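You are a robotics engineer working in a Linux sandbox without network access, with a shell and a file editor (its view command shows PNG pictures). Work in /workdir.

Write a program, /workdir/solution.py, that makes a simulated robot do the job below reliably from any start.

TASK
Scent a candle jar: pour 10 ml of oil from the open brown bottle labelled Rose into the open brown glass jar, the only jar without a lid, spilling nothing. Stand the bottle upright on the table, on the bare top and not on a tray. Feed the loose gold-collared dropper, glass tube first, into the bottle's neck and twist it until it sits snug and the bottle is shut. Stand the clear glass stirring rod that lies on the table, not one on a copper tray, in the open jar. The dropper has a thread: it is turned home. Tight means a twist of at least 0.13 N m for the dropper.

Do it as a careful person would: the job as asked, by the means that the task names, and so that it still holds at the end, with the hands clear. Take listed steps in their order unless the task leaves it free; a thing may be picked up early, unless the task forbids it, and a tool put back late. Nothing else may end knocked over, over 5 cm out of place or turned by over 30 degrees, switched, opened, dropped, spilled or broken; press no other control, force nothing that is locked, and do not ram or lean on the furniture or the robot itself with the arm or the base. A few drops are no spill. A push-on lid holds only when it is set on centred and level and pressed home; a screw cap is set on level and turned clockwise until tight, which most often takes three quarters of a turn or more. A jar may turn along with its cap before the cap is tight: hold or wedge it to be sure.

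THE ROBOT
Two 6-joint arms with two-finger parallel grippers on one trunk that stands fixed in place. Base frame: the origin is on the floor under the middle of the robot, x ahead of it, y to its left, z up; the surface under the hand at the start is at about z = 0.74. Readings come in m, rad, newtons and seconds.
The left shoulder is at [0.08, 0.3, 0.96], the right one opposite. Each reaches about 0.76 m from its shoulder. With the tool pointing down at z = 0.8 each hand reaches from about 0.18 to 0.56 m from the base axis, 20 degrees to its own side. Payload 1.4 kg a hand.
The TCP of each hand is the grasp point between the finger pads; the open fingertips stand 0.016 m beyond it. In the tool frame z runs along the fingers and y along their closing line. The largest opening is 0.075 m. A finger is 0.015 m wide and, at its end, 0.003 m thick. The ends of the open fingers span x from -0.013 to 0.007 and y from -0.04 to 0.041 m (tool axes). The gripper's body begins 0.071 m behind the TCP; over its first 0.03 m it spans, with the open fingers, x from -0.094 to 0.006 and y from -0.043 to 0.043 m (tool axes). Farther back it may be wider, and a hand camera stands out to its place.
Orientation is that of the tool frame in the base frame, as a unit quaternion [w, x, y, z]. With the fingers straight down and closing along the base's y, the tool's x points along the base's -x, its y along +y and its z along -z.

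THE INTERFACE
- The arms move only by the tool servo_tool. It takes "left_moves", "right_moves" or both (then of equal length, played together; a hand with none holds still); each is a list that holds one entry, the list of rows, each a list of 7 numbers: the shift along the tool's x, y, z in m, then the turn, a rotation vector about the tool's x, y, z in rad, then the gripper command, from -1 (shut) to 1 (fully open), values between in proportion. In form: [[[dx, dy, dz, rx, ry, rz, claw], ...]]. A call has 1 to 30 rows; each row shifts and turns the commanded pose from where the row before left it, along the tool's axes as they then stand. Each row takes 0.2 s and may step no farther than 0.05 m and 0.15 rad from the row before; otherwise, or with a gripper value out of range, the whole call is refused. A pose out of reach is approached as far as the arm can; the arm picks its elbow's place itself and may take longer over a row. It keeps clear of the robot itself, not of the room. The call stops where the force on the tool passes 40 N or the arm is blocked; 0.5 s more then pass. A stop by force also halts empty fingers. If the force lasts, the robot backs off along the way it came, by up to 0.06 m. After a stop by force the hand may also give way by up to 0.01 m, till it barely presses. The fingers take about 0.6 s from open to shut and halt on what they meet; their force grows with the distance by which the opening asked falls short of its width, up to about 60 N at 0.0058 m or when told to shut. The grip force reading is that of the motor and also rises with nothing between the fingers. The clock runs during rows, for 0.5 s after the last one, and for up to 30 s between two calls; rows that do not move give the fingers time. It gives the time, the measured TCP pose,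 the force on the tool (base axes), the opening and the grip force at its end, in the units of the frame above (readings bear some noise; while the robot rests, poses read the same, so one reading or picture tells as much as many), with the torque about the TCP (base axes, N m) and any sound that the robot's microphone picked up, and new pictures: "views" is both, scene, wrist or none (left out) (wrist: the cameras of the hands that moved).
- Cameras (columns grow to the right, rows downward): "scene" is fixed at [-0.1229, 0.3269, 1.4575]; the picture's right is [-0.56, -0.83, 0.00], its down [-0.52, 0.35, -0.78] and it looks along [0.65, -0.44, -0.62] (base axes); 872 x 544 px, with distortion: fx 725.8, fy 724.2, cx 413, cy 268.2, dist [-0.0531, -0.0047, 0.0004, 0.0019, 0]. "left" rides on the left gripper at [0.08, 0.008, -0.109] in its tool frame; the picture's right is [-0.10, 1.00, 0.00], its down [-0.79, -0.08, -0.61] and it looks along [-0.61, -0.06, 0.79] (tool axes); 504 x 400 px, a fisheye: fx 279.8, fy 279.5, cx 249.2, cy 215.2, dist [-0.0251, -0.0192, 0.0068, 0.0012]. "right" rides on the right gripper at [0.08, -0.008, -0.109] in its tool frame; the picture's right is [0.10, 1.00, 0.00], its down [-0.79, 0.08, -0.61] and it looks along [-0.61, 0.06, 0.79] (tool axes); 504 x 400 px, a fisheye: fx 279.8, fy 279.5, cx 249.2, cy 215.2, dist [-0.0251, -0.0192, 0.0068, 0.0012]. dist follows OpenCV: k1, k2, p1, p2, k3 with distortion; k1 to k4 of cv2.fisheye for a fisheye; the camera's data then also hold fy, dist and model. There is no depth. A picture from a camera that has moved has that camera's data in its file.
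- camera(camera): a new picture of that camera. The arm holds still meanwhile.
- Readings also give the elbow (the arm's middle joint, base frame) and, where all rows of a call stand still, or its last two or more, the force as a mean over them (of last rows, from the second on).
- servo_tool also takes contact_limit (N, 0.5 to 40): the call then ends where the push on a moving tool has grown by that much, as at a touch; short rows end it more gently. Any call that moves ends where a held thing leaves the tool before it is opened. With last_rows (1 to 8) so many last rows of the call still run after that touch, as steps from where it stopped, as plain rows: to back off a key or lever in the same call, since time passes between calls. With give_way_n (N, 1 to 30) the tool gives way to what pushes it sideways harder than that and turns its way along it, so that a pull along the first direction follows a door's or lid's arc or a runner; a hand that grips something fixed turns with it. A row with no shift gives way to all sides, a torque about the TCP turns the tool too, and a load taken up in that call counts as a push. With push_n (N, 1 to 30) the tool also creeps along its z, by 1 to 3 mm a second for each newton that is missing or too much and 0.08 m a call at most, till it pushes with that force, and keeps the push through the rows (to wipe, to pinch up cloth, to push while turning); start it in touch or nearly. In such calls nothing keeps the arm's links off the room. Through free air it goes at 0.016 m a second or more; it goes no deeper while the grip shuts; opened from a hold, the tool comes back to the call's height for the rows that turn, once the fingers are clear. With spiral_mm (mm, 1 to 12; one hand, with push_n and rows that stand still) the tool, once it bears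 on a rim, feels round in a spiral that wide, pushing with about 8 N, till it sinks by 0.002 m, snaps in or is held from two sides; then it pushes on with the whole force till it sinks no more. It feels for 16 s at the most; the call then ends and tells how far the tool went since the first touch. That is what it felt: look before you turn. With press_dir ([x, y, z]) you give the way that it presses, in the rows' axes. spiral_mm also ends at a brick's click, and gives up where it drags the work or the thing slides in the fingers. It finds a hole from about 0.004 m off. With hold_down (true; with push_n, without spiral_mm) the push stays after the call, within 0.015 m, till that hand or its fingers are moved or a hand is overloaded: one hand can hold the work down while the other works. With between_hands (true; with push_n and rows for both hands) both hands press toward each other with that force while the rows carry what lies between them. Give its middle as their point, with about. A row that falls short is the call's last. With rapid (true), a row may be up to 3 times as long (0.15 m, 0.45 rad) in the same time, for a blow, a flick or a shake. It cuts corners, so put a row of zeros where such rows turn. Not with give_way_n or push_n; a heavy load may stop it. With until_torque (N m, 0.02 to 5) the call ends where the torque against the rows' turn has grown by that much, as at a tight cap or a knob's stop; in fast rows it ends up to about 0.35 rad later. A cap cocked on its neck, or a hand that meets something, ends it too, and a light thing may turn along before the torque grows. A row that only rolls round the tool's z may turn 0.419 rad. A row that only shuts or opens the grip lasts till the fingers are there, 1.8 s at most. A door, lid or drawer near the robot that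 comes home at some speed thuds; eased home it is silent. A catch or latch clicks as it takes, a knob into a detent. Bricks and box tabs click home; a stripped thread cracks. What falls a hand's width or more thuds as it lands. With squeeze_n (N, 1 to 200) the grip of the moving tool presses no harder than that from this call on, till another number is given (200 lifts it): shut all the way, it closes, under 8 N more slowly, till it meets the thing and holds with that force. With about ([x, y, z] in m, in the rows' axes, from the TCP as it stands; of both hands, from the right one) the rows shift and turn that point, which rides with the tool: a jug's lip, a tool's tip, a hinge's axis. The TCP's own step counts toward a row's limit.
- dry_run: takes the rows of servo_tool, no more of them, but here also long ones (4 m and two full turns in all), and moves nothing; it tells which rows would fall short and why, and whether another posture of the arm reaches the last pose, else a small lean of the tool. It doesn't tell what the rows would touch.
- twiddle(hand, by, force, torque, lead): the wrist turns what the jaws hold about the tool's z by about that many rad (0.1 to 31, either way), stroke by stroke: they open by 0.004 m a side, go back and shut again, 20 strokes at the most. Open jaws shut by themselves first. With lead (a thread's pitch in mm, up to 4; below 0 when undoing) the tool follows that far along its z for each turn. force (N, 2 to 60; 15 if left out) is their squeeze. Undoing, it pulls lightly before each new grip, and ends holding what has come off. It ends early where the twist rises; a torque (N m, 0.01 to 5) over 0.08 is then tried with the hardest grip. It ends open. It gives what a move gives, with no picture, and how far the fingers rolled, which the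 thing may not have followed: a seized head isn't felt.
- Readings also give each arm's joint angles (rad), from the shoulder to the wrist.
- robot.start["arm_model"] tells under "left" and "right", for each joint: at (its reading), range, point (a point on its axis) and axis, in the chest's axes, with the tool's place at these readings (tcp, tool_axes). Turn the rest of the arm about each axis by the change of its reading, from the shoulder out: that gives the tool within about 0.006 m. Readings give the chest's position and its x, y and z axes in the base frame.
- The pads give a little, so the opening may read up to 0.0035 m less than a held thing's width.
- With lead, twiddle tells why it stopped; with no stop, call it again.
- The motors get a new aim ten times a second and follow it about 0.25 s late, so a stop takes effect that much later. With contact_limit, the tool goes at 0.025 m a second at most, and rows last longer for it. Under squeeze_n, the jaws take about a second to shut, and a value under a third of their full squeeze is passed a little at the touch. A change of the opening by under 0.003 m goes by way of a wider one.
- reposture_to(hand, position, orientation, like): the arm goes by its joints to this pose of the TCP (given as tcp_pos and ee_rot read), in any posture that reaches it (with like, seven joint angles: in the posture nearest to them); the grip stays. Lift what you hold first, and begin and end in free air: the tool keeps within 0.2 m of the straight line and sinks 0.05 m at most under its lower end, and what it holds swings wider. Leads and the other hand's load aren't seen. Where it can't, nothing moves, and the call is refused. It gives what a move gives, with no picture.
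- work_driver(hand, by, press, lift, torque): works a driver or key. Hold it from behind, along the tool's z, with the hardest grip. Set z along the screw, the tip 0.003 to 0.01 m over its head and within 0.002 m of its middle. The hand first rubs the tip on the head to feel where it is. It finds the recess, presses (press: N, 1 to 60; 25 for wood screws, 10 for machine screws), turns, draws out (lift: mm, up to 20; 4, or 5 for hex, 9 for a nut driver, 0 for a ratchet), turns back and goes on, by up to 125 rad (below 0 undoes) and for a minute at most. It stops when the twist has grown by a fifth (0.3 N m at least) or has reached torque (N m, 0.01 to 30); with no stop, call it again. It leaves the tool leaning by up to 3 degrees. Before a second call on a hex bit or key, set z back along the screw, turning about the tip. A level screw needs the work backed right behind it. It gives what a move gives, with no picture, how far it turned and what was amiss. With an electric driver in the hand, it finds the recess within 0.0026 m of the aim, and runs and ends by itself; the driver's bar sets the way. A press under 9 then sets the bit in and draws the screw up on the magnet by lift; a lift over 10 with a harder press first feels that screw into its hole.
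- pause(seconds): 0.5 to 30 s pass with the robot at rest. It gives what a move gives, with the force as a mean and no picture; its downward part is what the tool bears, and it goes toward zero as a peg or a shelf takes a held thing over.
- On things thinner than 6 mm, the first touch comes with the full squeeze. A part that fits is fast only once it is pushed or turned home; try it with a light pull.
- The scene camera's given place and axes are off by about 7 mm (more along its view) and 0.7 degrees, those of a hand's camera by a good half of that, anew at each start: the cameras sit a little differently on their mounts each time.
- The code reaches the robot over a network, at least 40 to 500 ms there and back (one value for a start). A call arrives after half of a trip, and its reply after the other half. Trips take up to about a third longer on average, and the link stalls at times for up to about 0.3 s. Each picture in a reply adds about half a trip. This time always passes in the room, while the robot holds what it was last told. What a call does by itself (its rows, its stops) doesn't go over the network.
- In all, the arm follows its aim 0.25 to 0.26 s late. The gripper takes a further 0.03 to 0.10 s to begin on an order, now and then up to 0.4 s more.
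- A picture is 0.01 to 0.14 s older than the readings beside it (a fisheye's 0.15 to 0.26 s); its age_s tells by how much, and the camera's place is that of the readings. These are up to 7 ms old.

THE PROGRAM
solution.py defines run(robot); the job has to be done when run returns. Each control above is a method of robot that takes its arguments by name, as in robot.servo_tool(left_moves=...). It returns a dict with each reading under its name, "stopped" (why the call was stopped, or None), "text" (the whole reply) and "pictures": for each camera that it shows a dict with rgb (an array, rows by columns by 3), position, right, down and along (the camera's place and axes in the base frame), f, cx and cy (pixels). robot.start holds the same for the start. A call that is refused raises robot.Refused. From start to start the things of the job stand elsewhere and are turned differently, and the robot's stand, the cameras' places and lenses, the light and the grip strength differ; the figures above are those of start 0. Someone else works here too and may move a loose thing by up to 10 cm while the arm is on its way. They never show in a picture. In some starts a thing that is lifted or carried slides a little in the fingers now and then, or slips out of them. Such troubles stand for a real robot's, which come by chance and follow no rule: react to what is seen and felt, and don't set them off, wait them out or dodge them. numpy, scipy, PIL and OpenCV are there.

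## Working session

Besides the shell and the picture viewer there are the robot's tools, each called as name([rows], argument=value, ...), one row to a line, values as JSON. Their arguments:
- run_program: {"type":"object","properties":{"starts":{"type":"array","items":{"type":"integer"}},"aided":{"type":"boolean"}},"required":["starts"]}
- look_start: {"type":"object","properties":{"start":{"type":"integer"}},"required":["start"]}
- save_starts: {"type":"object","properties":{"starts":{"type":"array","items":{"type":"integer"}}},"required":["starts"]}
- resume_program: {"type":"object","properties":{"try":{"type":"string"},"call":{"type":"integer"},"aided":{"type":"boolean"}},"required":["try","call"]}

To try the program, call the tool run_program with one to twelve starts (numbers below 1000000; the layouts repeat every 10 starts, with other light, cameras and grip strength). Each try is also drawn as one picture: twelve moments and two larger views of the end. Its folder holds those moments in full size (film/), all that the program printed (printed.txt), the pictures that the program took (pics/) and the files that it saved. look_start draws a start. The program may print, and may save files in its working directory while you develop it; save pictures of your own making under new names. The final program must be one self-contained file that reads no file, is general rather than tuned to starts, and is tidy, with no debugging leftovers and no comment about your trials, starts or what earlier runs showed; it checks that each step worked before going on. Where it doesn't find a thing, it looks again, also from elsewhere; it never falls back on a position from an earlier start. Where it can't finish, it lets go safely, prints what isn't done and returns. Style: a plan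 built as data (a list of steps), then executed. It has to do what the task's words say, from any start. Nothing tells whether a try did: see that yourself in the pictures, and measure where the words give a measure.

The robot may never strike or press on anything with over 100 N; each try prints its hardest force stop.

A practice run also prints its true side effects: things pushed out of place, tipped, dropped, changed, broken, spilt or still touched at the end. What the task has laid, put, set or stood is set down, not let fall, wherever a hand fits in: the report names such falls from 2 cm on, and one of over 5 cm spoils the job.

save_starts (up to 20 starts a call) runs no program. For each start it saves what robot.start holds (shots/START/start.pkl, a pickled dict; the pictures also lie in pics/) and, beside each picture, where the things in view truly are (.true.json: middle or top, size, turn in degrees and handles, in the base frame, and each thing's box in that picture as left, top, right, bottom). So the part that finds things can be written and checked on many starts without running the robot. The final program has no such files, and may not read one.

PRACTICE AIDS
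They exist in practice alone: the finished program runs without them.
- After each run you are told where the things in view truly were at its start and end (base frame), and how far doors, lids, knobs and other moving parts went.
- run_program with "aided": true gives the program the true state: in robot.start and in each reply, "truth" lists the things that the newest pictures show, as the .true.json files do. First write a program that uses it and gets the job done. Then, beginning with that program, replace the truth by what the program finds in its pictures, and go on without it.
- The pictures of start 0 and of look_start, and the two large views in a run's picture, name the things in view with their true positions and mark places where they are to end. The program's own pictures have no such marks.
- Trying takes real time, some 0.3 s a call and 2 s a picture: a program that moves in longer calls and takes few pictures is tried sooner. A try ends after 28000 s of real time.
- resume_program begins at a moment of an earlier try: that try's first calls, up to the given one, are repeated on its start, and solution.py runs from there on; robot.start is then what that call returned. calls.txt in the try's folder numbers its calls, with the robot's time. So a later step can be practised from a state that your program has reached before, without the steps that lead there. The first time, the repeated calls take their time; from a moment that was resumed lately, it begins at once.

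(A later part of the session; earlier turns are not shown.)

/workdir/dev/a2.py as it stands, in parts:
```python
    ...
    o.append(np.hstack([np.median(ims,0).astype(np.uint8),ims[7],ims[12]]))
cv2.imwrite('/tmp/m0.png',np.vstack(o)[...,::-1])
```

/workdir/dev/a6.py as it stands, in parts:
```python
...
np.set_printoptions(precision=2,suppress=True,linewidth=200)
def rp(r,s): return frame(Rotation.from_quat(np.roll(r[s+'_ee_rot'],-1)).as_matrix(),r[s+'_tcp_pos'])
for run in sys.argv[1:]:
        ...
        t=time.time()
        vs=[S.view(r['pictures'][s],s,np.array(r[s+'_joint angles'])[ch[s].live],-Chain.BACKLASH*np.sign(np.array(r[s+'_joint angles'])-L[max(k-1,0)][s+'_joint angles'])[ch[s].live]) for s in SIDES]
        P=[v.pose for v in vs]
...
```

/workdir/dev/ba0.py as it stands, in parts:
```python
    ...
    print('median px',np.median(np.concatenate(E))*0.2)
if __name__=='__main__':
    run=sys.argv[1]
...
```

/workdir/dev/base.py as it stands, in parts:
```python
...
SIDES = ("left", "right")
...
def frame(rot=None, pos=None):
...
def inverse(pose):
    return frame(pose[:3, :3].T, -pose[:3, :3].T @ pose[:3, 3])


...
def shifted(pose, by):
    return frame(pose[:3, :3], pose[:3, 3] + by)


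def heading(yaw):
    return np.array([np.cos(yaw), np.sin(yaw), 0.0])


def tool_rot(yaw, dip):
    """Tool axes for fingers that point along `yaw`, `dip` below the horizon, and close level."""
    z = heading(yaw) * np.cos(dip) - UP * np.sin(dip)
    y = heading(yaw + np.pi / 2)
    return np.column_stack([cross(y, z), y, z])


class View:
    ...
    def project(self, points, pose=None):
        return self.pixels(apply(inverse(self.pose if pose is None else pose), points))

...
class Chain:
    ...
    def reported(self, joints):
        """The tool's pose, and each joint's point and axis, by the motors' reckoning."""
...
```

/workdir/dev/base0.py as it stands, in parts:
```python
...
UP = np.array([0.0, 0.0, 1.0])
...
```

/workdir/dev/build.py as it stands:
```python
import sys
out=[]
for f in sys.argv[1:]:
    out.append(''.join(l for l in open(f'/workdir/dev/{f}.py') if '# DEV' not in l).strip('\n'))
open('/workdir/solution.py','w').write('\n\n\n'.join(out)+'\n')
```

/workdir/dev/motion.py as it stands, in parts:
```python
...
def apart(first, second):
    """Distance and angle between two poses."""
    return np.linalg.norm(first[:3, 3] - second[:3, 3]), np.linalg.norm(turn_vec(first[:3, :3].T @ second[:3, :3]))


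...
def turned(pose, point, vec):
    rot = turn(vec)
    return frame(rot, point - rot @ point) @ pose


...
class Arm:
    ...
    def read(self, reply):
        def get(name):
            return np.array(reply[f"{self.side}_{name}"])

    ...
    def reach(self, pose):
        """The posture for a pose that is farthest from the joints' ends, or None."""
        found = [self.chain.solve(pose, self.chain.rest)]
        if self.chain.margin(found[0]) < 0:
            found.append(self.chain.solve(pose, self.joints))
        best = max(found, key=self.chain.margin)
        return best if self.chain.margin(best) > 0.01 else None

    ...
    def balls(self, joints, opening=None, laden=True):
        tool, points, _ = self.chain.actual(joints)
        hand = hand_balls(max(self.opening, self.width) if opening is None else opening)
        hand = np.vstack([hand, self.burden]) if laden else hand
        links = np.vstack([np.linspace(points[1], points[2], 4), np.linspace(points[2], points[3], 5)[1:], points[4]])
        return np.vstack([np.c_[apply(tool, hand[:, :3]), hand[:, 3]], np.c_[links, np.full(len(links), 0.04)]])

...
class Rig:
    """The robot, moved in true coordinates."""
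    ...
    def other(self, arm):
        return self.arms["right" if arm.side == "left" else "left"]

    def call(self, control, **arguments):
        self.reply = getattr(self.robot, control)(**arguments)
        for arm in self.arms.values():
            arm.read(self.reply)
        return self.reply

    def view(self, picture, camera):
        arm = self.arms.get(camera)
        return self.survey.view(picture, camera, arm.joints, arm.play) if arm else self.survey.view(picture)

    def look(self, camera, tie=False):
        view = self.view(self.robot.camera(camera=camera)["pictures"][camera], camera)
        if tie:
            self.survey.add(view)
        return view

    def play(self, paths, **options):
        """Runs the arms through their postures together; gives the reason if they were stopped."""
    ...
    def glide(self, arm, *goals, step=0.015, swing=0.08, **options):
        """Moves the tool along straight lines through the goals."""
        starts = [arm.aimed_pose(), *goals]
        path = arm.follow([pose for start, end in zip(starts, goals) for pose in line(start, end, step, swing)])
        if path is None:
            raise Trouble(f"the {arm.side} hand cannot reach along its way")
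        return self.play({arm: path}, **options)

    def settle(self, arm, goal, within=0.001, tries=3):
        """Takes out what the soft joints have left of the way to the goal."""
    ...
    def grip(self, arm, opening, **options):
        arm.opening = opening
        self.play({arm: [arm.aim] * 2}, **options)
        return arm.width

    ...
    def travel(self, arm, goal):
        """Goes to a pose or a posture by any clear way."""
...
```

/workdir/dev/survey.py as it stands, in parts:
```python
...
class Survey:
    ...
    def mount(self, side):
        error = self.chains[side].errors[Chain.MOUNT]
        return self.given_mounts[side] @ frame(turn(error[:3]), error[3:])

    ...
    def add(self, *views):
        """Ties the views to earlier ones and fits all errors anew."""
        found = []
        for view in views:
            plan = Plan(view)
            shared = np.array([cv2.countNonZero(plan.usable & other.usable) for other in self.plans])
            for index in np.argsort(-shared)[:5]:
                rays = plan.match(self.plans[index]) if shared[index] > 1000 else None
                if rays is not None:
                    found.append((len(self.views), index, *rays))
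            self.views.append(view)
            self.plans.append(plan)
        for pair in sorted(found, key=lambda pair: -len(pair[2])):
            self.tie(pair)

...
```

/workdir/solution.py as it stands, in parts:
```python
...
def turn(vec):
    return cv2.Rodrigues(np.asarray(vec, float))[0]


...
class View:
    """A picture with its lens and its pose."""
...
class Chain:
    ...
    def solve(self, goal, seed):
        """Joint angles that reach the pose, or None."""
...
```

```bash
cd /workdir/dev; cat > devtools.py <<'EOF'
from motion import *  # DEV
import pickle
np.set_printoptions(precision=4, suppress=True, linewidth=200)
class Proxy:
    def __init__(self, robot, n=0):
        self._r, self.n, self.start, self.Refused = robot, n, robot.start, robot.Refused
        self.truth = {}; self._t(robot.start)
    def _t(self, r):
        for t in r.get("truth") or []: self.truth[t["name"]] = t
    def __getattr__(self, name):
        def f(**kw):
            self.n += 1
            r = getattr(self._r, name)(**kw); self._t(r)
            if r.get("stopped"): print("   stopped", self.n, r["stopped"])
            return r
        return f
class _P(pickle.Pickler):
    def persistent_id(self, o):
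        if isinstance(o, Proxy): return "robot"
        if isinstance(o, type) and globals().get(o.__name__) is o and o is not Rotation: return o.__name__
def dump(o, name):
    with open(name, "wb") as f: _P(f).dump(o)
def load(name, robot=None, space=None):
    class U(pickle.Unpickler):
        def persistent_load(self, k): return robot if k == "robot" else (space or globals())[k]
    return U(open(name, "rb")).load()
def checkpoint(rig, o, name):
    print("CHECKPOINT", name, rig.robot.n); dump((rig.robot.n, o), name + ".ck")
def resume(robot, name):
    p = Proxy(robot); p.n, o = load(name, p); return o
SHOTS = []
def shot(rig, cam, tag, tie=False):
    v = rig.look(cam, tie); SHOTS.append((tag, v, dict(rig.robot.truth), {s: a.pose() for s, a in rig.arms.items()})); return v
EOF
cat > calib.py <<'EOF'
from motion import *  # DEV
FINGERTIPS = np.array([[0.005, -0.0398, 0.016], [0.005, 0.0398, 0.016]])
SURVEY_POSES = [(0.46, 0.33, 0.92, 0, 80), (0.50, 0.36, 0.92, 45, 75), (0.47, 0.33, 0.91, 5, 50),
                (0.50, 0.32, 0.92, -45, 80), (0.50, 0.26, 0.93, -95, 80), (0.47, 0.17, 0.93, -70, 52)]
def fingertip(grey, near):
    half, zoom = 28, 4
    x, y = np.round(near).astype(int) - half
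    patch = cv2.resize(cv2.GaussianBlur(grey, (0, 0), 0.6)[y:y + 2 * half, x:x + 2 * half], None, fx=zoom, fy=zoom, interpolation=cv2.INTER_CUBIC)
    dark = (patch < (np.percentile(patch, 3) + np.median(patch)) / 2).astype(np.uint8)
    _, labels, stats, _ = cv2.connectedComponentsWithStats(dark)
    rows, columns = np.nonzero(labels == 1 + stats[1:, cv2.CC_STAT_AREA].argmax())
    return (np.array([columns[rows < rows.min() + 3 * zoom].mean(), rows.min()]) + 0.5) / zoom - 0.5 + [x, y]
def calibrate(rig):
    S = rig.survey
    S.add(*[rig.view(rig.robot.start["pictures"][c], c) for c in ("scene",) + SIDES])
    for x, y, z, yaw, dip in SURVEY_POSES:
        goals = {a: a.reach(frame(tool_rot(a.sign * yaw * DEG, dip * DEG), [x, a.sign * y, z])) for a in rig.arms.values()}
        rig.play({a: [q, q] for a, q in goals.items()}, views="wrist")
        vs = [rig.view(rig.reply["pictures"][s], s) for s in SIDES]
        P = [v.pose for v in vs]
        S.add(*vs)
        print([(sum(len(p[2]) for p in S.pairs if S.views[p[0]] is v), np.array(apart(p, v.pose)) * [1000, 57.3]) for p, v in zip(P, vs)])
    for s in SIDES:
        vs = [v for v in S.views if v.side == s]
        grey = np.percentile([v.rgb.mean(-1) for v in vs], 70, axis=0).astype(np.float32)
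        S.tips[s] = vs[0], FINGERTIPS, np.array([fingertip(grey, p) for p in vs[0].project(FINGERTIPS, S.mount(s))])
    for s in SIDES:
        a = rig.arms[s]
        rig.travel(rig.other(a), rig.other(a).chain.rest)
        for x, y, z, yaw, dip in [(0.48, -0.04, 0.93, -40, 70), (0.38, 0.0, 0.92, -10, 75)]:
            rig.travel(a, frame(tool_rot(a.sign * yaw * DEG, dip * DEG), [x, a.sign * y, z]))
            v = rig.look(s); p = v.pose; S.add(v)
            print(s, sum(len(p[2]) for p in S.pairs if S.views[p[0]] is v), np.array(apart(p, v.pose)) * [1000, 57.3])
    rig.travel(a, a.chain.rest)
    for s in SIDES: e=S.chains[s].errors; print(s,e[:6]/DEG,e[12:15]/DEG,e[15:18]*1000,e[18:20]/DEG,e[21:]*1000)
EOF
cat > e2.py <<'EOF'
def run(robot):
  try:
    rig = Rig(Proxy(robot)); L, R = rig.arms["left"], rig.arms["right"]; T = rig.robot.truth
    calibrate(rig); checkpoint(rig, rig, "cal")
    b = np.array(T["dropper bottle"]["centre"]); j = np.array(T["candle jar"]["centre"])
    rig.posts = {"jar": (j[0], j[1], 0.036, 0.828), "bottle": (b[0], b[1], 0.0165, 0.832)}
    G = frame(tool_rot(-50 * DEG, 35 * DEG), [b[0], b[1], 0.742 + 0.04])
    pre = shifted(G, -0.05 * heading(-50 * DEG) + 0.02 * UP)
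    L.opening = 0.06
    rig.travel(L, pre); shot(rig, "left", "pre"); print(T["dropper bottle"])
    rig.glide(L, G); print(apart(L.pose(), G)); rig.settle(L, G); print(apart(L.pose(), G)); shot(rig, "left", "at")
    print(rig.grip(L, 0)); shot(rig, "left", "grip"); print(T["dropper bottle"])
    H = inverse(L.pose()) @ frame(None, [b[0], b[1], 0.742])
    rig.glide(L, shifted(G, 0.11 * UP)); shot(rig, "left", "up"); print(T["dropper bottle"]); del rig.posts["bottle"]
    rig.travel(R, frame(tool_rot(50 * DEG, 60 * DEG), [j[0] - 0.03, j[1] - 0.11, 0.87]))
    lip = np.array([j[0], j[1] + 0.008, 0.85]); ax = heading(-10 * DEG)
    P0 = frame(None, lip - 0.09 * UP) @ inverse(H)
    pose = lambda t: shifted(turned(P0, lip, ax * t * DEG), UP * 0.09 * max(0, np.cos(t * DEG)) ** 1.5)
    rig.glide(L, pose(0)); rig.glide(L, *[pose(t) for t in range(5, 46, 5)])
    checkpoint(rig, (rig, H, P0, lip, ax), "tilt")
    for t in range(50, 91, 5):
        rig.glide(L, pose(t), swing=0.02); rig.call("pause", seconds=1)
        shot(rig, "left", f"t{t}"); shot(rig, "right", f"t{t}")
        print(t, T["dropper bottle"], T["candle jar"], [k for k in rig.reply if "sound" in k])
    rig.glide(L, *[pose(t) for t in range(85, -1, -5)])
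    rig.glide(L, shifted(G, 0.11 * UP)); shot(rig, "left", "up2"); shot(rig, "scene", "up2"); shot(rig, "right", "up2")
    rig.glide(L, G); rig.grip(L, 0.06); rig.glide(L, pre); shot(rig, "left", "end")
  finally:
    dump(SHOTS, "shots.pkl")
EOF
python3 build.py base survey motion devtools calib e2
```

```text
(no output)
```

run_program(starts=[3], aided=true)

```text
start 3: the program crashed; ended at 25 s after 7 calls; force stops 0; side effects: none; picture: runs/004_start3/film.png
truly, at the start (base frame, m): dropper bottle middle [0.518, 0.032, 0.787], turned -64.0 degrees; candle jar middle [0.598, 0.045, 0.785], turned -50.0 degrees; white table top [0.58, -0.05, 0.74], turned -90.0 degrees; glass stirring rod middle [0.402, -0.117, 0.744], turned 79.0 degrees; scent wheel chart middle [0.518, 0.308, 0.74], its own corners [[0.581, 0.371, 0.74], [0.455, 0.371, 0.74], [0.455, 0.245, 0.74], [0.581, 0.245, 0.74]], 100% lying open; scent wheel chart middle [0.525, -0.417, 0.74], its own corners [[0.463, -0.353, 0.74], [0.461, -0.479, 0.741], [0.587, -0.481, 0.74], [0.589, -0.355, 0.74]], 100% lying open; fragrance sheet middle [0.589, -0.281, 0.74], its own corners [[0.695, -0.337, 0.74], [0.694, -0.223, 0.74], [0.482, -0.225, 0.74], [0.483, -0.339, 0.74]], 100% lying open; fragrance sheet middle [0.56, 0.439, 0.74], its own corners [[0.667, 0.384, 0.74], [0.665, 0.498, 0.74], [0.453, 0.495, 0.74], [0.455, 0.381, 0.741]], 100% lying open; instruction card middle [0.59, -0.14, 0.74], turned -91.0 degrees; hold button middle [0.497, -0.054, 0.758], slid to -0.0 (shut 0.0, open 0.001); power button middle [0.487, -0.049, 0.758], slid to -0.0 (shut 0.0, open 0.001); unit button middle [0.497, -0.044, 0.758], slid to -0.0 (shut 0.0, open 0.001); pen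 middle [0.595, -0.498, 0.744], turned -4.0 degrees; probe thermometer middle [0.582, -0.046, 0.749], turned 2.0 degrees; dropper middle [0.404, 0.01, 0.751], turned -90.0 degrees; pen middle [0.603, -0.534, 0.744], turned 1.0 degrees
truly, at the end (base frame, m): dropper bottle middle [0.518, 0.032, 0.787], turned -64.0 degrees; candle jar middle [0.598, 0.045, 0.785], turned -50.0 degrees; white table top [0.58, -0.05, 0.74], turned -90.0 degrees; glass stirring rod middle [0.402, -0.117, 0.744], turned 79.0 degrees; scent wheel chart middle [0.525, -0.417, 0.74], its own corners [[0.463, -0.353, 0.74], [0.461, -0.479, 0.741], [0.587, -0.481, 0.74], [0.589, -0.355, 0.74]], 100% lying open; scent wheel chart middle [0.518, 0.308, 0.74], its own corners [[0.581, 0.371, 0.74], [0.455, 0.371, 0.74], [0.455, 0.245, 0.74], [0.581, 0.245, 0.74]], 100% lying open; fragrance sheet middle [0.589, -0.281, 0.74], its own corners [[0.695, -0.337, 0.74], [0.694, -0.223, 0.74], [0.482, -0.225, 0.74], [0.483, -0.339, 0.74]], 100% lying open; copper tray middle [0.583, 0.045, 0.747], turned -89.0 degrees; dropper middle [0.404, 0.01, 0.751], turned -90.0 degrees; wooden wick holder middle [0.579, 0.001, 0.743], turned 1.0 degrees; unit button middle [0.497, -0.044, 0.758], slid to -0.0 (shut 0.0, open 0.001); power button middle [0.487, -0.049, 0.758], slid to -0.0 (shut 0.0, open 0.001); hold button middle [0.497, -0.054, 0.758], slid to -0.0 (shut 0.0, open 0.001); round-headed scent strip middle [0.645, 0.028, 0.751], turned 43.0 degrees; round-headed scent strip middle [0.645, 0.029, 0.75], turned 46.0 degrees; round-headed scent strip middle [0.646, 0.025, 0.75], turned 41.0 degrees
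truly, parts that move: hold button slides from 0 (shut) to 1 (open) mm: -0 at the start, -0 to -0 on the way, -0 at the end; power button slides from 0 (shut) to 1 (open) mm: -0 at the start, -0 to -0 on the way, -0 at the end; unit button slides from 0 (shut) to 1 (open) mm: -0 at the start, -0 to -0 on the way, -0 at the end
[(47, array([4.2158, 1.4774])), (85, array([10.2648,  7.157 ]))]
[(105, array([3.9887, 0.4167])), (132, array([4.1358, 0.4377]))]
[(139, array([0.768 , 0.1957])), (148, array([1.6928, 0.2222]))]
[(177, array([0.3855, 0.1592])), (231, array([2.1646, 0.1317]))]
[(106, array([0.6664, 0.1792])), (212, array([0.8936, 0.1351]))]
[(0, array([0.0025, 0.    ])), (157, array([3.1084, 0.3105]))]
Traceback (most recent call last):
  File "solution.py", line 667, in run
    calibrate(rig); checkpoint(rig, rig, "cal")
    ~~~~~~~~~^^^^^
  File "solution.py", line 657, in calibrate
    rig.travel(a, frame(tool_rot(a.sign * yaw * DEG, dip * DEG), [x, a.sign * y, z]))
    ~~~~~~~~~~^^^^^^^^^^^^^^^^^^^^^^^^^^^^^^^^^^^^^^^^^^^^^^^^^^^^^^^^^^^^^^^^^^^^^^^
  File "solution.py", line 588, in travel
    raise Trouble(f"the {arm.side} hand finds no clear way")
<run_path>.Trouble: the left hand finds no clear way
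```

```bash
cd /workdir/dev; cat > fake.py <<'EOF'
import sys,pickle,json,runpy,os
from motion import *
class Fake:
    class Refused(Exception): pass
    def __init__(s,n):
        s.start=pickle.load(open(f'/workdir/shots/{n}/start.pkl','rb'))
        s.start['truth']=[x for c in ['scene','left','right'] for x in json.load(open(f'/workdir/shots/{n}/pics/000_{c}.true.json'))['things']]
        s.arms={k:Arm(k,s.start) for k in SIDES}; s.pose={k:a.reading for k,a in s.arms.items()}; s.q={k:a.joints for k,a in s.arms.items()}
        s.C={k:inverse(a.reading)@View(s.start['pictures'][k]).pose for k,a in s.arms.items()}; s.w={k:0.075 for k in SIDES}
        for p in s.start['pictures'].values(): p['rgb']=p['rgb']*0+128; p['rgb'][190:]=20
    def reply(s):
        r=dict(s.start); r['pictures']={k:dict(p) for k,p in r['pictures'].items()}
        for k in SIDES:
            P=s.arms[k].chain.reported(s.q[k])[0]; r[k+'_tcp_pos']=P[:3,3]; r[k+'_ee_rot']=np.roll(Rotation.from_matrix(P[:3,:3]).as_quat(),1); r[k+'_joint angles']=np.insert(s.q[k],2,0); r[k+'_grip_width']=s.w[k]
            C=P@s.C[k]; r['pictures'][k].update(position=C[:3,3],right=C[:3,0],down=C[:3,1],along=C[:3,2])
        return r
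    def servo_tool(s,**kw):
        for k in SIDES:
            for row in kw.get(k+'_moves',[[]])[0]:
                assert np.linalg.norm(row[:3])<=0.05 and np.linalg.norm(row[3:6])<=0.15,row
                s.pose[k]=s.pose[k]@frame(turn(row[3:6]),row[:3]); c=s.arms[k].chain; s.q[k]=c.solve(s.pose[k],s.q[k],c.reported); s.w[k]=(row[6]+1)*0.0375
        return s.reply()
    def __getattr__(s,n): return lambda **k:s.reply()
if __name__=='__main__':
    os.chdir('/tmp'); runpy.run_path('/workdir/solution.py')['run'](Fake(int(sys.argv[1])))
EOF
sed -i 's/(0.48, -0.04, 0.93, -40, 70), (0.38, 0.0, 0.92, -10, 75)/(0.48, -0.04, 0.92, -40, 56), (0.38, 0.0, 0.91, -10, 66)/' calib.py; python3 build.py base survey motion devtools calib e2; python3 fake.py 3 2>&1 | tail -8 | cut -c1-200
```

```text
55 {'name': 'dropper bottle', 'centre': [0.518, 0.032, 0.787], 'size': [0.033, 0.033, 0.09], 'yaw': -64.0, 'tilt': 0, 'foot_top_z': [0.742, 0.831], 'box': [449, 201, 489, 261]} {'name': 'candle jar', 
60 {'name': 'dropper bottle', 'centre': [0.518, 0.032, 0.787], 'size': [0.033, 0.033, 0.09], 'yaw': -64.0, 'tilt': 0, 'foot_top_z': [0.742, 0.831], 'box': [449, 201, 489, 261]} {'name': 'candle jar', 
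65 {'name': 'dropper bottle', 'centre': [0.518, 0.032, 0.787], 'size': [0.033, 0.033, 0.09], 'yaw': -64.0, 'tilt': 0, 'foot_top_z': [0.742, 0.831], 'box': [449, 201, 489, 261]} {'name': 'candle jar', 
70 {'name': 'dropper bottle', 'centre': [0.518, 0.032, 0.787], 'size': [0.033, 0.033, 0.09], 'yaw': -64.0, 'tilt': 0, 'foot_top_z': [0.742, 0.831], 'box': [449, 201, 489, 261]} {'name': 'candle jar', 
75 {'name': 'dropper bottle', 'centre': [0.518, 0.032, 0.787], 'size': [0.033, 0.033, 0.09], 'yaw': -64.0, 'tilt': 0, 'foot_top_z': [0.742, 0.831], 'box': [449, 201, 489, 261]} {'name': 'candle jar', 
80 {'name': 'dropper bottle', 'centre': [0.518, 0.032, 0.787], 'size': [0.033, 0.033, 0.09], 'yaw': -64.0, 'tilt': 0, 'foot_top_z': [0.742, 0.831], 'box': [449, 201, 489, 261]} {'name': 'candle jar', 
85 {'name': 'dropper bottle', 'centre': [0.518, 0.032, 0.787], 'size': [0.033, 0.033, 0.09], 'yaw': -64.0, 'tilt': 0, 'foot_top_z': [0.742, 0.831], 'box': [449, 201, 489, 261]} {'name': 'candle jar', 
90 {'name': 'dropper bottle', 'centre': [0.518, 0.032, 0.787], 'size': [0.033, 0.033, 0.09], 'yaw': -64.0, 'tilt': 0, 'foot_top_z': [0.742, 0.831], 'box': [449, 201, 489, 261]} {'name': 'candle jar', 
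```

run_program(starts=[3], aided=true)

```text
start 3: the program ran to its end; ended at 113 s after 77 calls; force stops 0; side effects: drop rose tipped; spilled 7 ml or g; something was spilt; picture: runs/005_start3/film.png
truly, at the start (base frame, m): dropper bottle middle [0.518, 0.032, 0.787], turned -64.0 degrees; candle jar middle [0.598, 0.045, 0.785], turned -50.0 degrees; white table top [0.58, -0.05, 0.74], turned -90.0 degrees; glass stirring rod middle [0.402, -0.117, 0.744], turned 79.0 degrees; scent wheel chart middle [0.518, 0.308, 0.74], its own corners [[0.581, 0.371, 0.74], [0.455, 0.371, 0.74], [0.455, 0.245, 0.74], [0.581, 0.245, 0.74]], 100% lying open; scent wheel chart middle [0.525, -0.417, 0.74], its own corners [[0.463, -0.353, 0.74], [0.461, -0.479, 0.741], [0.587, -0.481, 0.74], [0.589, -0.355, 0.74]], 100% lying open; fragrance sheet middle [0.589, -0.281, 0.74], its own corners [[0.695, -0.337, 0.74], [0.694, -0.223, 0.74], [0.482, -0.225, 0.74], [0.483, -0.339, 0.74]], 100% lying open; fragrance sheet middle [0.56, 0.439, 0.74], its own corners [[0.667, 0.384, 0.74], [0.665, 0.498, 0.74], [0.453, 0.495, 0.74], [0.455, 0.381, 0.741]], 100% lying open; instruction card middle [0.59, -0.14, 0.74], turned -91.0 degrees; hold button middle [0.497, -0.054, 0.758], slid to -0.0 (shut 0.0, open 0.001); power button middle [0.487, -0.049, 0.758], slid to -0.0 (shut 0.0, open 0.001); unit button middle [0.497, -0.044, 0.758], slid to -0.0 (shut 0.0, open 0.001); pen middle [0.595, -0.498, 0.744], turned -4.0 degrees; probe thermometer middle [0.582, -0.046, 0.749], turned 2.0 degrees; dropper middle [0.404, 0.01, 0.751], turned -90.0 degrees; pen middle [0.603, -0.534, 0.744], turned 1.0 degrees
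truly, at the end (base frame, m): dropper bottle middle [0.428, 0.061, 0.756], turned 61.0 degrees; candle jar middle [0.594, 0.033, 0.785], turned -49.0 degrees; white table top [0.58, -0.05, 0.74], turned -90.0 degrees; glass stirring rod middle [0.402, -0.117, 0.744], turned 79.0 degrees; unit button middle [0.497, -0.044, 0.758], slid to -0.0 (shut 0.0, open 0.001); power button middle [0.487, -0.049, 0.758], slid to -0.0 (shut 0.0, open 0.001); hold button middle [0.497, -0.054, 0.758], slid to -0.0 (shut 0.0, open 0.001); dropper middle [0.404, 0.01, 0.751], turned -90.0 degrees; probe thermometer middle [0.582, -0.046, 0.749], turned 2.0 degrees; copper tray middle [0.581, 0.045, 0.747], turned -89.0 degrees; wooden wick holder middle [0.577, -0.005, 0.743], turned 1.0 degrees; instruction card middle [0.59, -0.14, 0.74], turned -91.0 degrees; round-headed scent strip middle [0.645, 0.024, 0.751], turned 41.0 degrees; round-headed scent strip middle [0.645, 0.026, 0.751], turned 44.0 degrees; round-headed scent strip middle [0.644, 0.028, 0.75], turned 46.0 degrees; fragrance sheet middle [0.589, -0.281, 0.74], its own corners [[0.695, -0.337, 0.74], [0.694, -0.223, 0.74], [0.482, -0.225, 0.74], [0.483, -0.339, 0.74]], 100% lying open
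truly, parts that move: hold button slides from 0 (shut) to 1 (open) mm: -0 at the start, -0 to -0 on the way, -0 at the end; power button slides from 0 (shut) to 1 (open) mm: -0 at the start, -0 to -0 on the way, -0 at the end; unit button slides from 0 (shut) to 1 (open) mm: -0 at the start, -0 to -0 on the way, -0 at the end
: [0.823, 0.919]} {'name': 'candle jar', 'centre': [0.597, 0.045, 0.785], 'size': [0.072, 0.072, 0.086], 'yaw': -50.0, 'tilt': 0, 'foot_top_z': [0.742, 0.827]} []
55 {'name': 'dropper bottle', 'centre': [0.598, 0.074, 0.861], 'size': [0.033, 0.033, 0.09], 'yaw': -40.0, 'tilt': 51, 'foot_top_z': [0.815, 0.907]} {'name': 'candle jar', 'centre': [0.597, 0.045, 0.785], 'size': [0.072, 0.072, 0.086], 'yaw': -50.0, 'tilt': 0, 'foot_top_z': [0.742, 0.827]} []
60 {'name': 'dropper bottle', 'centre': [0.598, 0.078, 0.857], 'size': [0.033, 0.033, 0.09], 'yaw': -38.0, 'tilt': 56, 'foot_top_z': [0.812, 0.901]} {'name': 'candle jar', 'centre': [0.597, 0.045, 0.785], 'size': [0.072, 0.072, 0.086], 'yaw': -50.0, 'tilt': 0, 'foot_top_z': [0.742, 0.827]} []
65 {'name': 'dropper bottle', 'centre': [0.601, 0.081, 0.858], 'size': [0.033, 0.033, 0.09], 'yaw': -35.0, 'tilt': 60, 'foot_top_z': [0.816, 0.9]} {'name': 'candle jar', 'centre': [0.597, 0.045, 0.785], 'size': [0.072, 0.072, 0.086], 'yaw': -50.0, 'tilt': 0, 'foot_top_z': [0.742, 0.827]} []
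70 {'name': 'dropper bottle', 'centre': [0.602, 0.081, 0.859], 'size': [0.033, 0.033, 0.09], 'yaw': -35.0, 'tilt': 61, 'foot_top_z': [0.817, 0.9]} {'name': 'candle jar', 'centre': [0.597, 0.045, 0.785], 'size': [0.072, 0.072, 0.086], 'yaw': -50.0, 'tilt': 0, 'foot_top_z': [0.742, 0.827]} []
75 {'name': 'dropper bottle', 'centre': [0.602, 0.08, 0.858], 'size': [0.033, 0.033, 0.09], 'yaw': -35.0, 'tilt': 61, 'foot_top_z': [0.817, 0.9]} {'name': 'candle jar', 'centre': [0.597, 0.045, 0.785], 'size': [0.072, 0.072, 0.086], 'yaw': -50.0, 'tilt': 0, 'foot_top_z': [0.742, 0.827]} []
80 {'name': 'dropper bottle', 'centre': [0.601, 0.08, 0.858], 'size': [0.033, 0.033, 0.09], 'yaw': -35.0, 'tilt': 61, 'foot_top_z': [0.816, 0.9]} {'name': 'candle jar', 'centre': [0.597, 0.045, 0.785], 'size': [0.072, 0.072, 0.086], 'yaw': -50.0, 'tilt': 0, 'foot_top_z': [0.742, 0.827]} []
85 {'name': 'dropper bottle', 'centre': [0.601, 0.08, 0.858], 'size': [0.033, 0.033, 0.09], 'yaw': -35.0, 'tilt': 61, 'foot_top_z': [0.816, 0.9]} {'name': 'candle jar', 'centre': [0.597, 0.045, 0.785], 'size': [0.072, 0.072, 0.086], 'yaw': -50.0, 'tilt': 0, 'foot_top_z': [0.742, 0.827]} []
90 {'name': 'dropper bottle', 'centre': [0.601, 0.079, 0.858], 'size': [0.033, 0.033, 0.09], 'yaw': -35.0, 'tilt': 61, 'foot_top_z': [0.816, 0.9]} {'name': 'candle jar', 'centre': [0.597, 0.045, 0.785], 'size': [0.072, 0.072, 0.086], 'yaw': -50.0, 'tilt': 0, 'foot_top_z': [0.742, 0.827]} []
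```

```bash
cd /workdir/dev; sed -n 7,24p ../runs/005_start3/printed.txt | cut -c1-220; cat > show.py <<'EOF'
import sys
from devtools import *
def sheet(ims,cols,path='/tmp/m0.png',scale=1.0):
    h=max(i.shape[0] for i in ims); w=max(i.shape[1] for i in ims)
    ims=[np.pad(i,((0,h-i.shape[0]),(0,w-i.shape[1]),(0,0))) for i in ims]
    ims+= [ims[0]*0]*(-len(ims)%cols)
    o=np.vstack([np.hstack(ims[i:i+cols]) for i in range(0,len(ims),cols)])
    cv2.imwrite(path,cv2.resize(o,None,fx=scale,fy=scale,interpolation=cv2.INTER_AREA if scale<1 else cv2.INTER_CUBIC)[...,::-1])
def lab(im,t):
    im=np.ascontiguousarray(im).copy(); cv2.putText(im,t,(5,18),0,0.55,(255,255,0),1); return im
if __name__=='__main__':
    S=load(f'../runs/{sys.argv[1]}/shots.pkl'); ims=[]
    for a in sys.argv[2:]:
        t,c=a.split(':'); v=[s[1] for s in S if s[0]==t and (s[1].side or 's')[0]==c][0]
        ims.append(lab(v.rgb[::-1,::-1] if v.side else cv2.resize(v.rgb,(504,314)),a))
    sheet(ims,3)
EOF
python3 show.py 005_start3 at:l grip:l up:l t50:r t70:r t70:l
```

```text
left 0 [0. 0.]
left 16 [1.2893 0.3311]
right 137 [7.3883 0.8494]
right 79 [0.5625 0.1068]
left [-1.2784  0.1791 -0.0309 -0.0838  0.6143 -1.4343] [ 0.0245 -0.1986  0.0823] [-2.5987 -1.7957  1.4073] [ 0.0876 -1.041 ] [ 3.018   0.8162 -3.897   0.3783  1.0511  0.2098 -0.5503]
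right [ 0.8825 -0.1235 -0.7283 -5.0418 -1.2833  3.3678] [-0.0275  0.1999  0.1188] [-3.0503 -0.6647 -6.3055] [ 0.144 -0.386] [-2.6383 -1.5269 -1.6171 -1.2088 -2.1189 -0.1418 -0.2555]
CHECKPOINT cal 17
{'name': 'dropper bottle', 'centre': [0.518, 0.032, 0.787], 'size': [0.033, 0.033, 0.09], 'yaw': -64.0, 'tilt': 0, 'foot_top_z': [0.742, 0.831]}
(np.float64(0.005281766778447999), np.float64(0.015696809422764118))
(np.float64(0.0007823172676802319), np.float64(0.004602739070225271))
0.031
{'name': 'dropper bottle', 'centre': [0.511, 0.015, 0.789], 'size': [0.033, 0.033, 0.09], 'yaw': -50.0, 'tilt': 4, 'foot_top_z': [0.743, 0.835]}
{'name': 'dropper bottle', 'centre': [0.505, 0.018, 0.884], 'size': [0.033, 0.033, 0.09], 'yaw': -50.0, 'tilt': 3, 'foot_top_z': [0.838, 0.93]}
CHECKPOINT tilt 31
50 {'name': 'dropper bottle', 'centre': [0.6, 0.076, 0.871], 'size': [0.033, 0.033, 0.09], 'yaw': -41.0, 'tilt': 46, 'foot_top_z': [0.823, 0.919]} {'name': 'candle jar', 'centre': [0.597, 0.045, 0.785], 'size': [0.072, 0
55 {'name': 'dropper bottle', 'centre': [0.598, 0.074, 0.861], 'size': [0.033, 0.033, 0.09], 'yaw': -40.0, 'tilt': 51, 'foot_top_z': [0.815, 0.907]} {'name': 'candle jar', 'centre': [0.597, 0.045, 0.785], 'size': [0.072,
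60 {'name': 'dropper bottle', 'centre': [0.598, 0.078, 0.857], 'size': [0.033, 0.033, 0.09], 'yaw': -38.0, 'tilt': 56, 'foot_top_z': [0.812, 0.901]} {'name': 'candle jar', 'centre': [0.597, 0.045, 0.785], 'size': [0.072,
65 {'name': 'dropper bottle', 'centre': [0.601, 0.081, 0.858], 'size': [0.033, 0.033, 0.09], 'yaw': -35.0, 'tilt': 60, 'foot_top_z': [0.816, 0.9]} {'name': 'candle jar', 'centre': [0.597, 0.045, 0.785], 'size': [0.072, 0
```

View /tmp/m0.png

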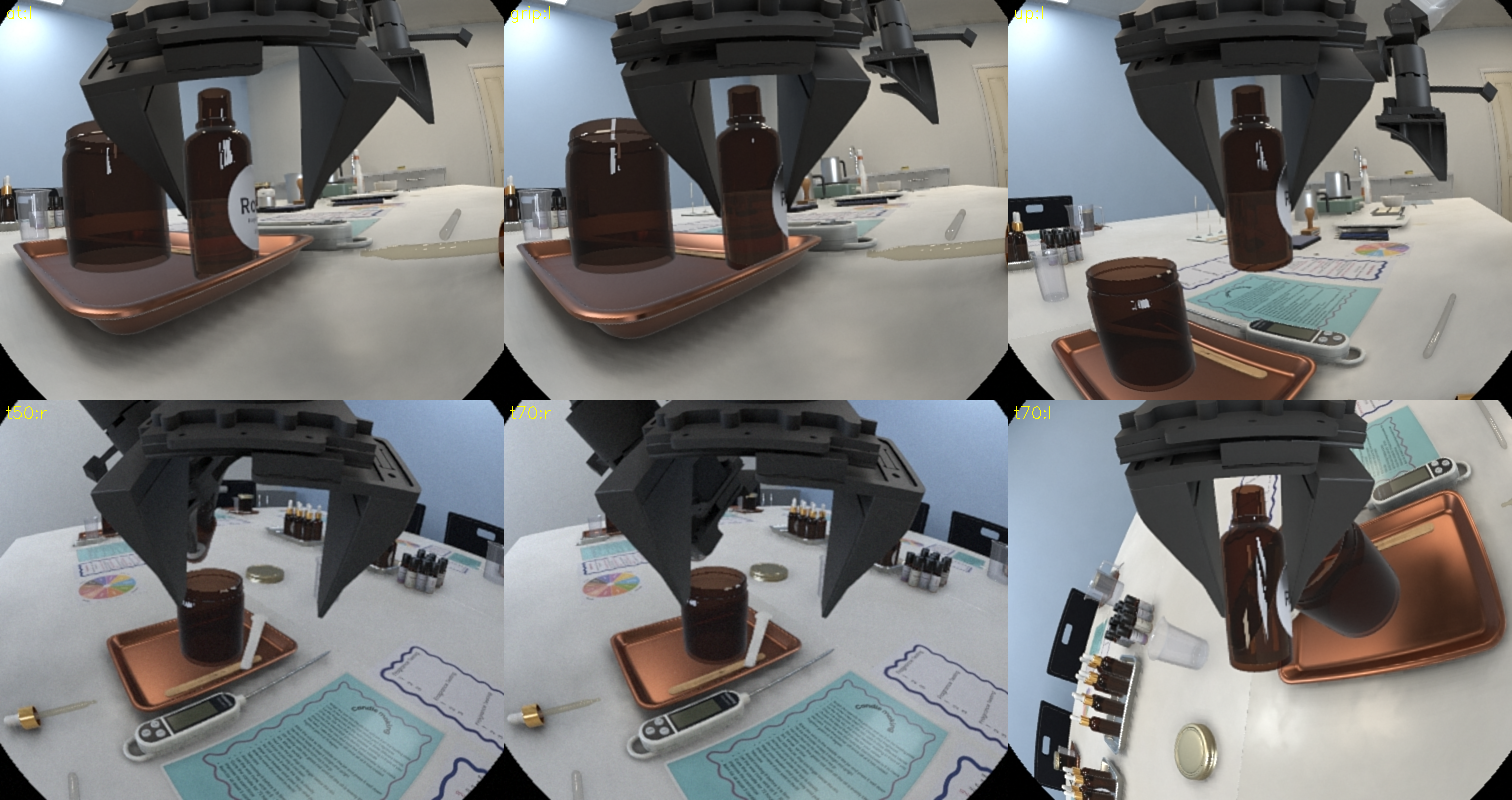

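```bash
cd /workdir/dev; cat > a8.py <<'EOF'
from show import *
S=load('../runs/005_start3/shots.pkl'); ims=[]
for t,x in [('at',220),('up',245),('t50',245),('t70',245)]:
    v=[s[1] for s in S if s[0]==t and s[1].side=='left'][0]
    im=v.rgb[::-1,::-1][70:290,x-55:x+55]
    ims.append(cv2.resize((255*np.clip(im/110.,0,1)**0.8).astype(np.uint8),None,fx=3.5,fy=3.5,interpolation=cv2.INTER_CUBIC))
sheet(ims,4)
n,(rig,*_)=load('../runs/005_start3/tilt.ck')
L,R=rig.arms.values()
for s in S:
    if s[1].side=='left' and s[0][0]=='t': print(s[0],s[1].joints,gap(L.balls(s[1].joints),R.balls(R.joints)))
EOF
python3 a8.py
```

```text
t50 [ 0.5158  0.8725  1.1738  0.4602  1.8515 -0.7408] 0.01206878414943589
t55 [ 0.5377  0.9098  1.1536  0.469   1.9215 -0.7774] 0.00886346246718164
t60 [ 0.5536  0.938   1.137   0.4761  1.9967 -0.8153] -0.0022804059176050155
t65 [ 0.5663  0.9595  1.1216  0.4694  2.0723 -0.8547] -0.010128637738060952
t70 [ 0.5679  0.9619  1.1191  0.4691  2.0815 -0.8636] -0.010996821301206838
t75 [ 0.5686  0.9621  1.1191  0.469   2.0816 -0.8637] -0.011223776175357653
t80 [ 0.5695  0.9625  1.1196  0.4686  2.0815 -0.8633] -0.011528032851216067
t85 [ 0.5701  0.9634  1.1188  0.4686  2.0817 -0.8634] -0.011830997020660355
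t90 [ 0.5705  0.9635  1.119   0.4685  2.0818 -0.8634] -0.01198538002606862
```

View /tmp/m0.png

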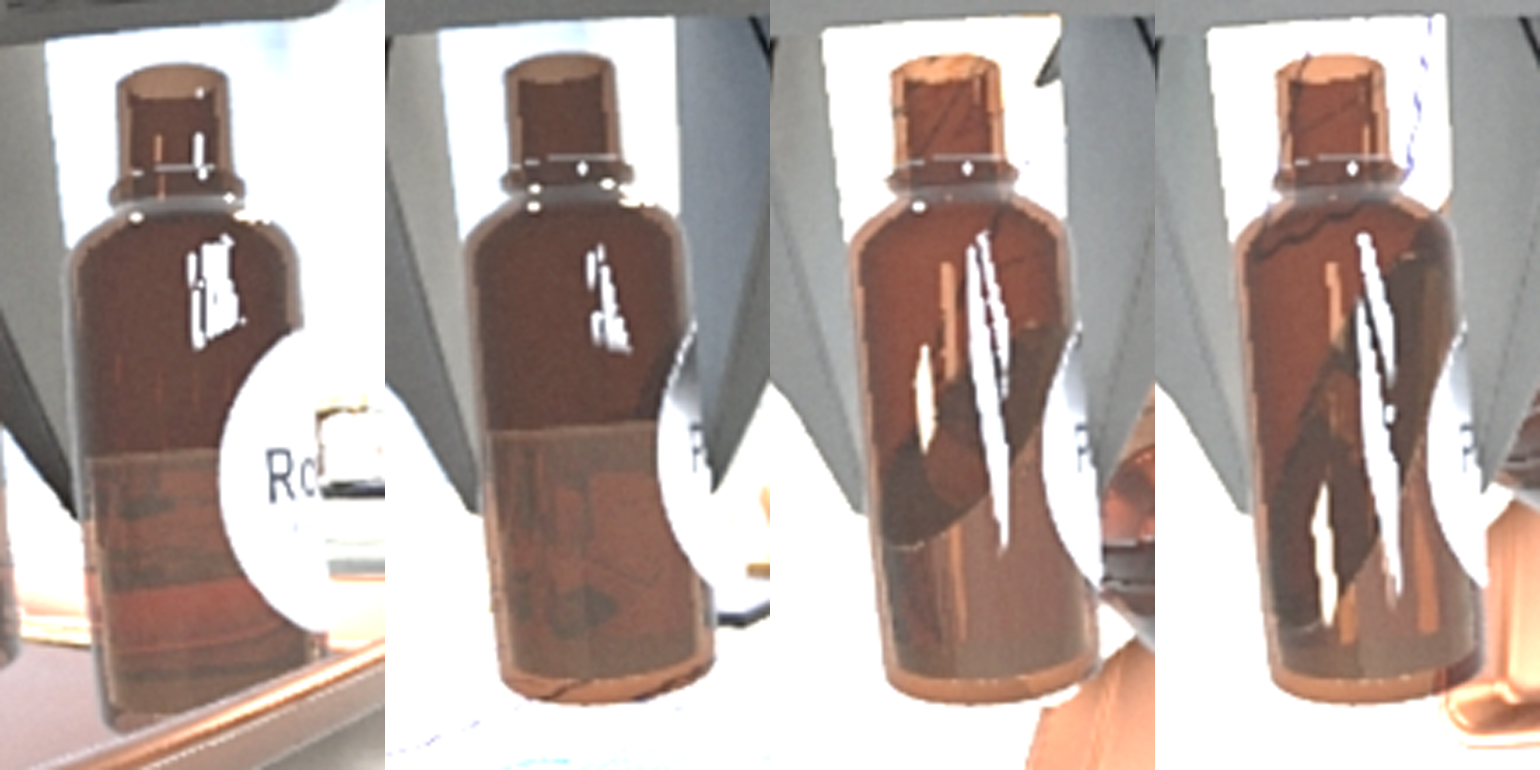

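```bash
cd /workdir/dev; python3 - <<'EOF'
s=open('survey.py').read()
s=s.replace('''            for index in np.argsort(-shared)[:5]:
''','''            ranked = {side: [k for k in np.argsort(-shared) if self.views[k].side == side] for side in (*SIDES, None)}
            for index in [k for side, ks in ranked.items() for k in ks[:3 if side == view.side else 2]]:
''')
open('survey.py','w').write(s)
s=open('calib.py').read()
s=s.replace("(0.48, -0.04, 0.92, -40, 56), (0.38, 0.0, 0.91, -10, 66)","(0.54, -0.13, 0.92, -60, 44), (0.38, 0.0, 0.91, -10, 66), (0.30, 0.14, 0.89, -30, 85)")
open('calib.py','w').write(s)
s=open('devtools.py').read()
s=s.replace('''            if r.get("stopped"): print("   stopped", self.n, r["stopped"])
''','''            if r.get("stopped"): print("   stopped", self.n, r["stopped"])
            x = [l for l in r["text"].split("\\n") if not l.startswith(("left_", "right_", "chest", "time_s", "taken", "left joints", "right joints"))]
            if x: print("   note", self.n, x)
''')
s=s.replace('def dump(o, name):\n    with open(name, "wb") as f','def dump(o, name):\n    with open(name, "wb") as f')
open('devtools.py','w').write(s)
EOF
cat > e3.py <<'EOF'
def run(robot):
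    import io, contextlib
    rig = Rig(Proxy(robot))
    with open("cal.txt", "w") as f, contextlib.redirect_stdout(f):
        calibrate(rig)
    checkpoint(rig, rig, "cal")
EOF
python3 build.py base survey motion devtools calib e3;  python3 fake.py 3 2>&1 | tail -3 | cut -c1-200
```

```text
CHECKPOINT cal 21
```

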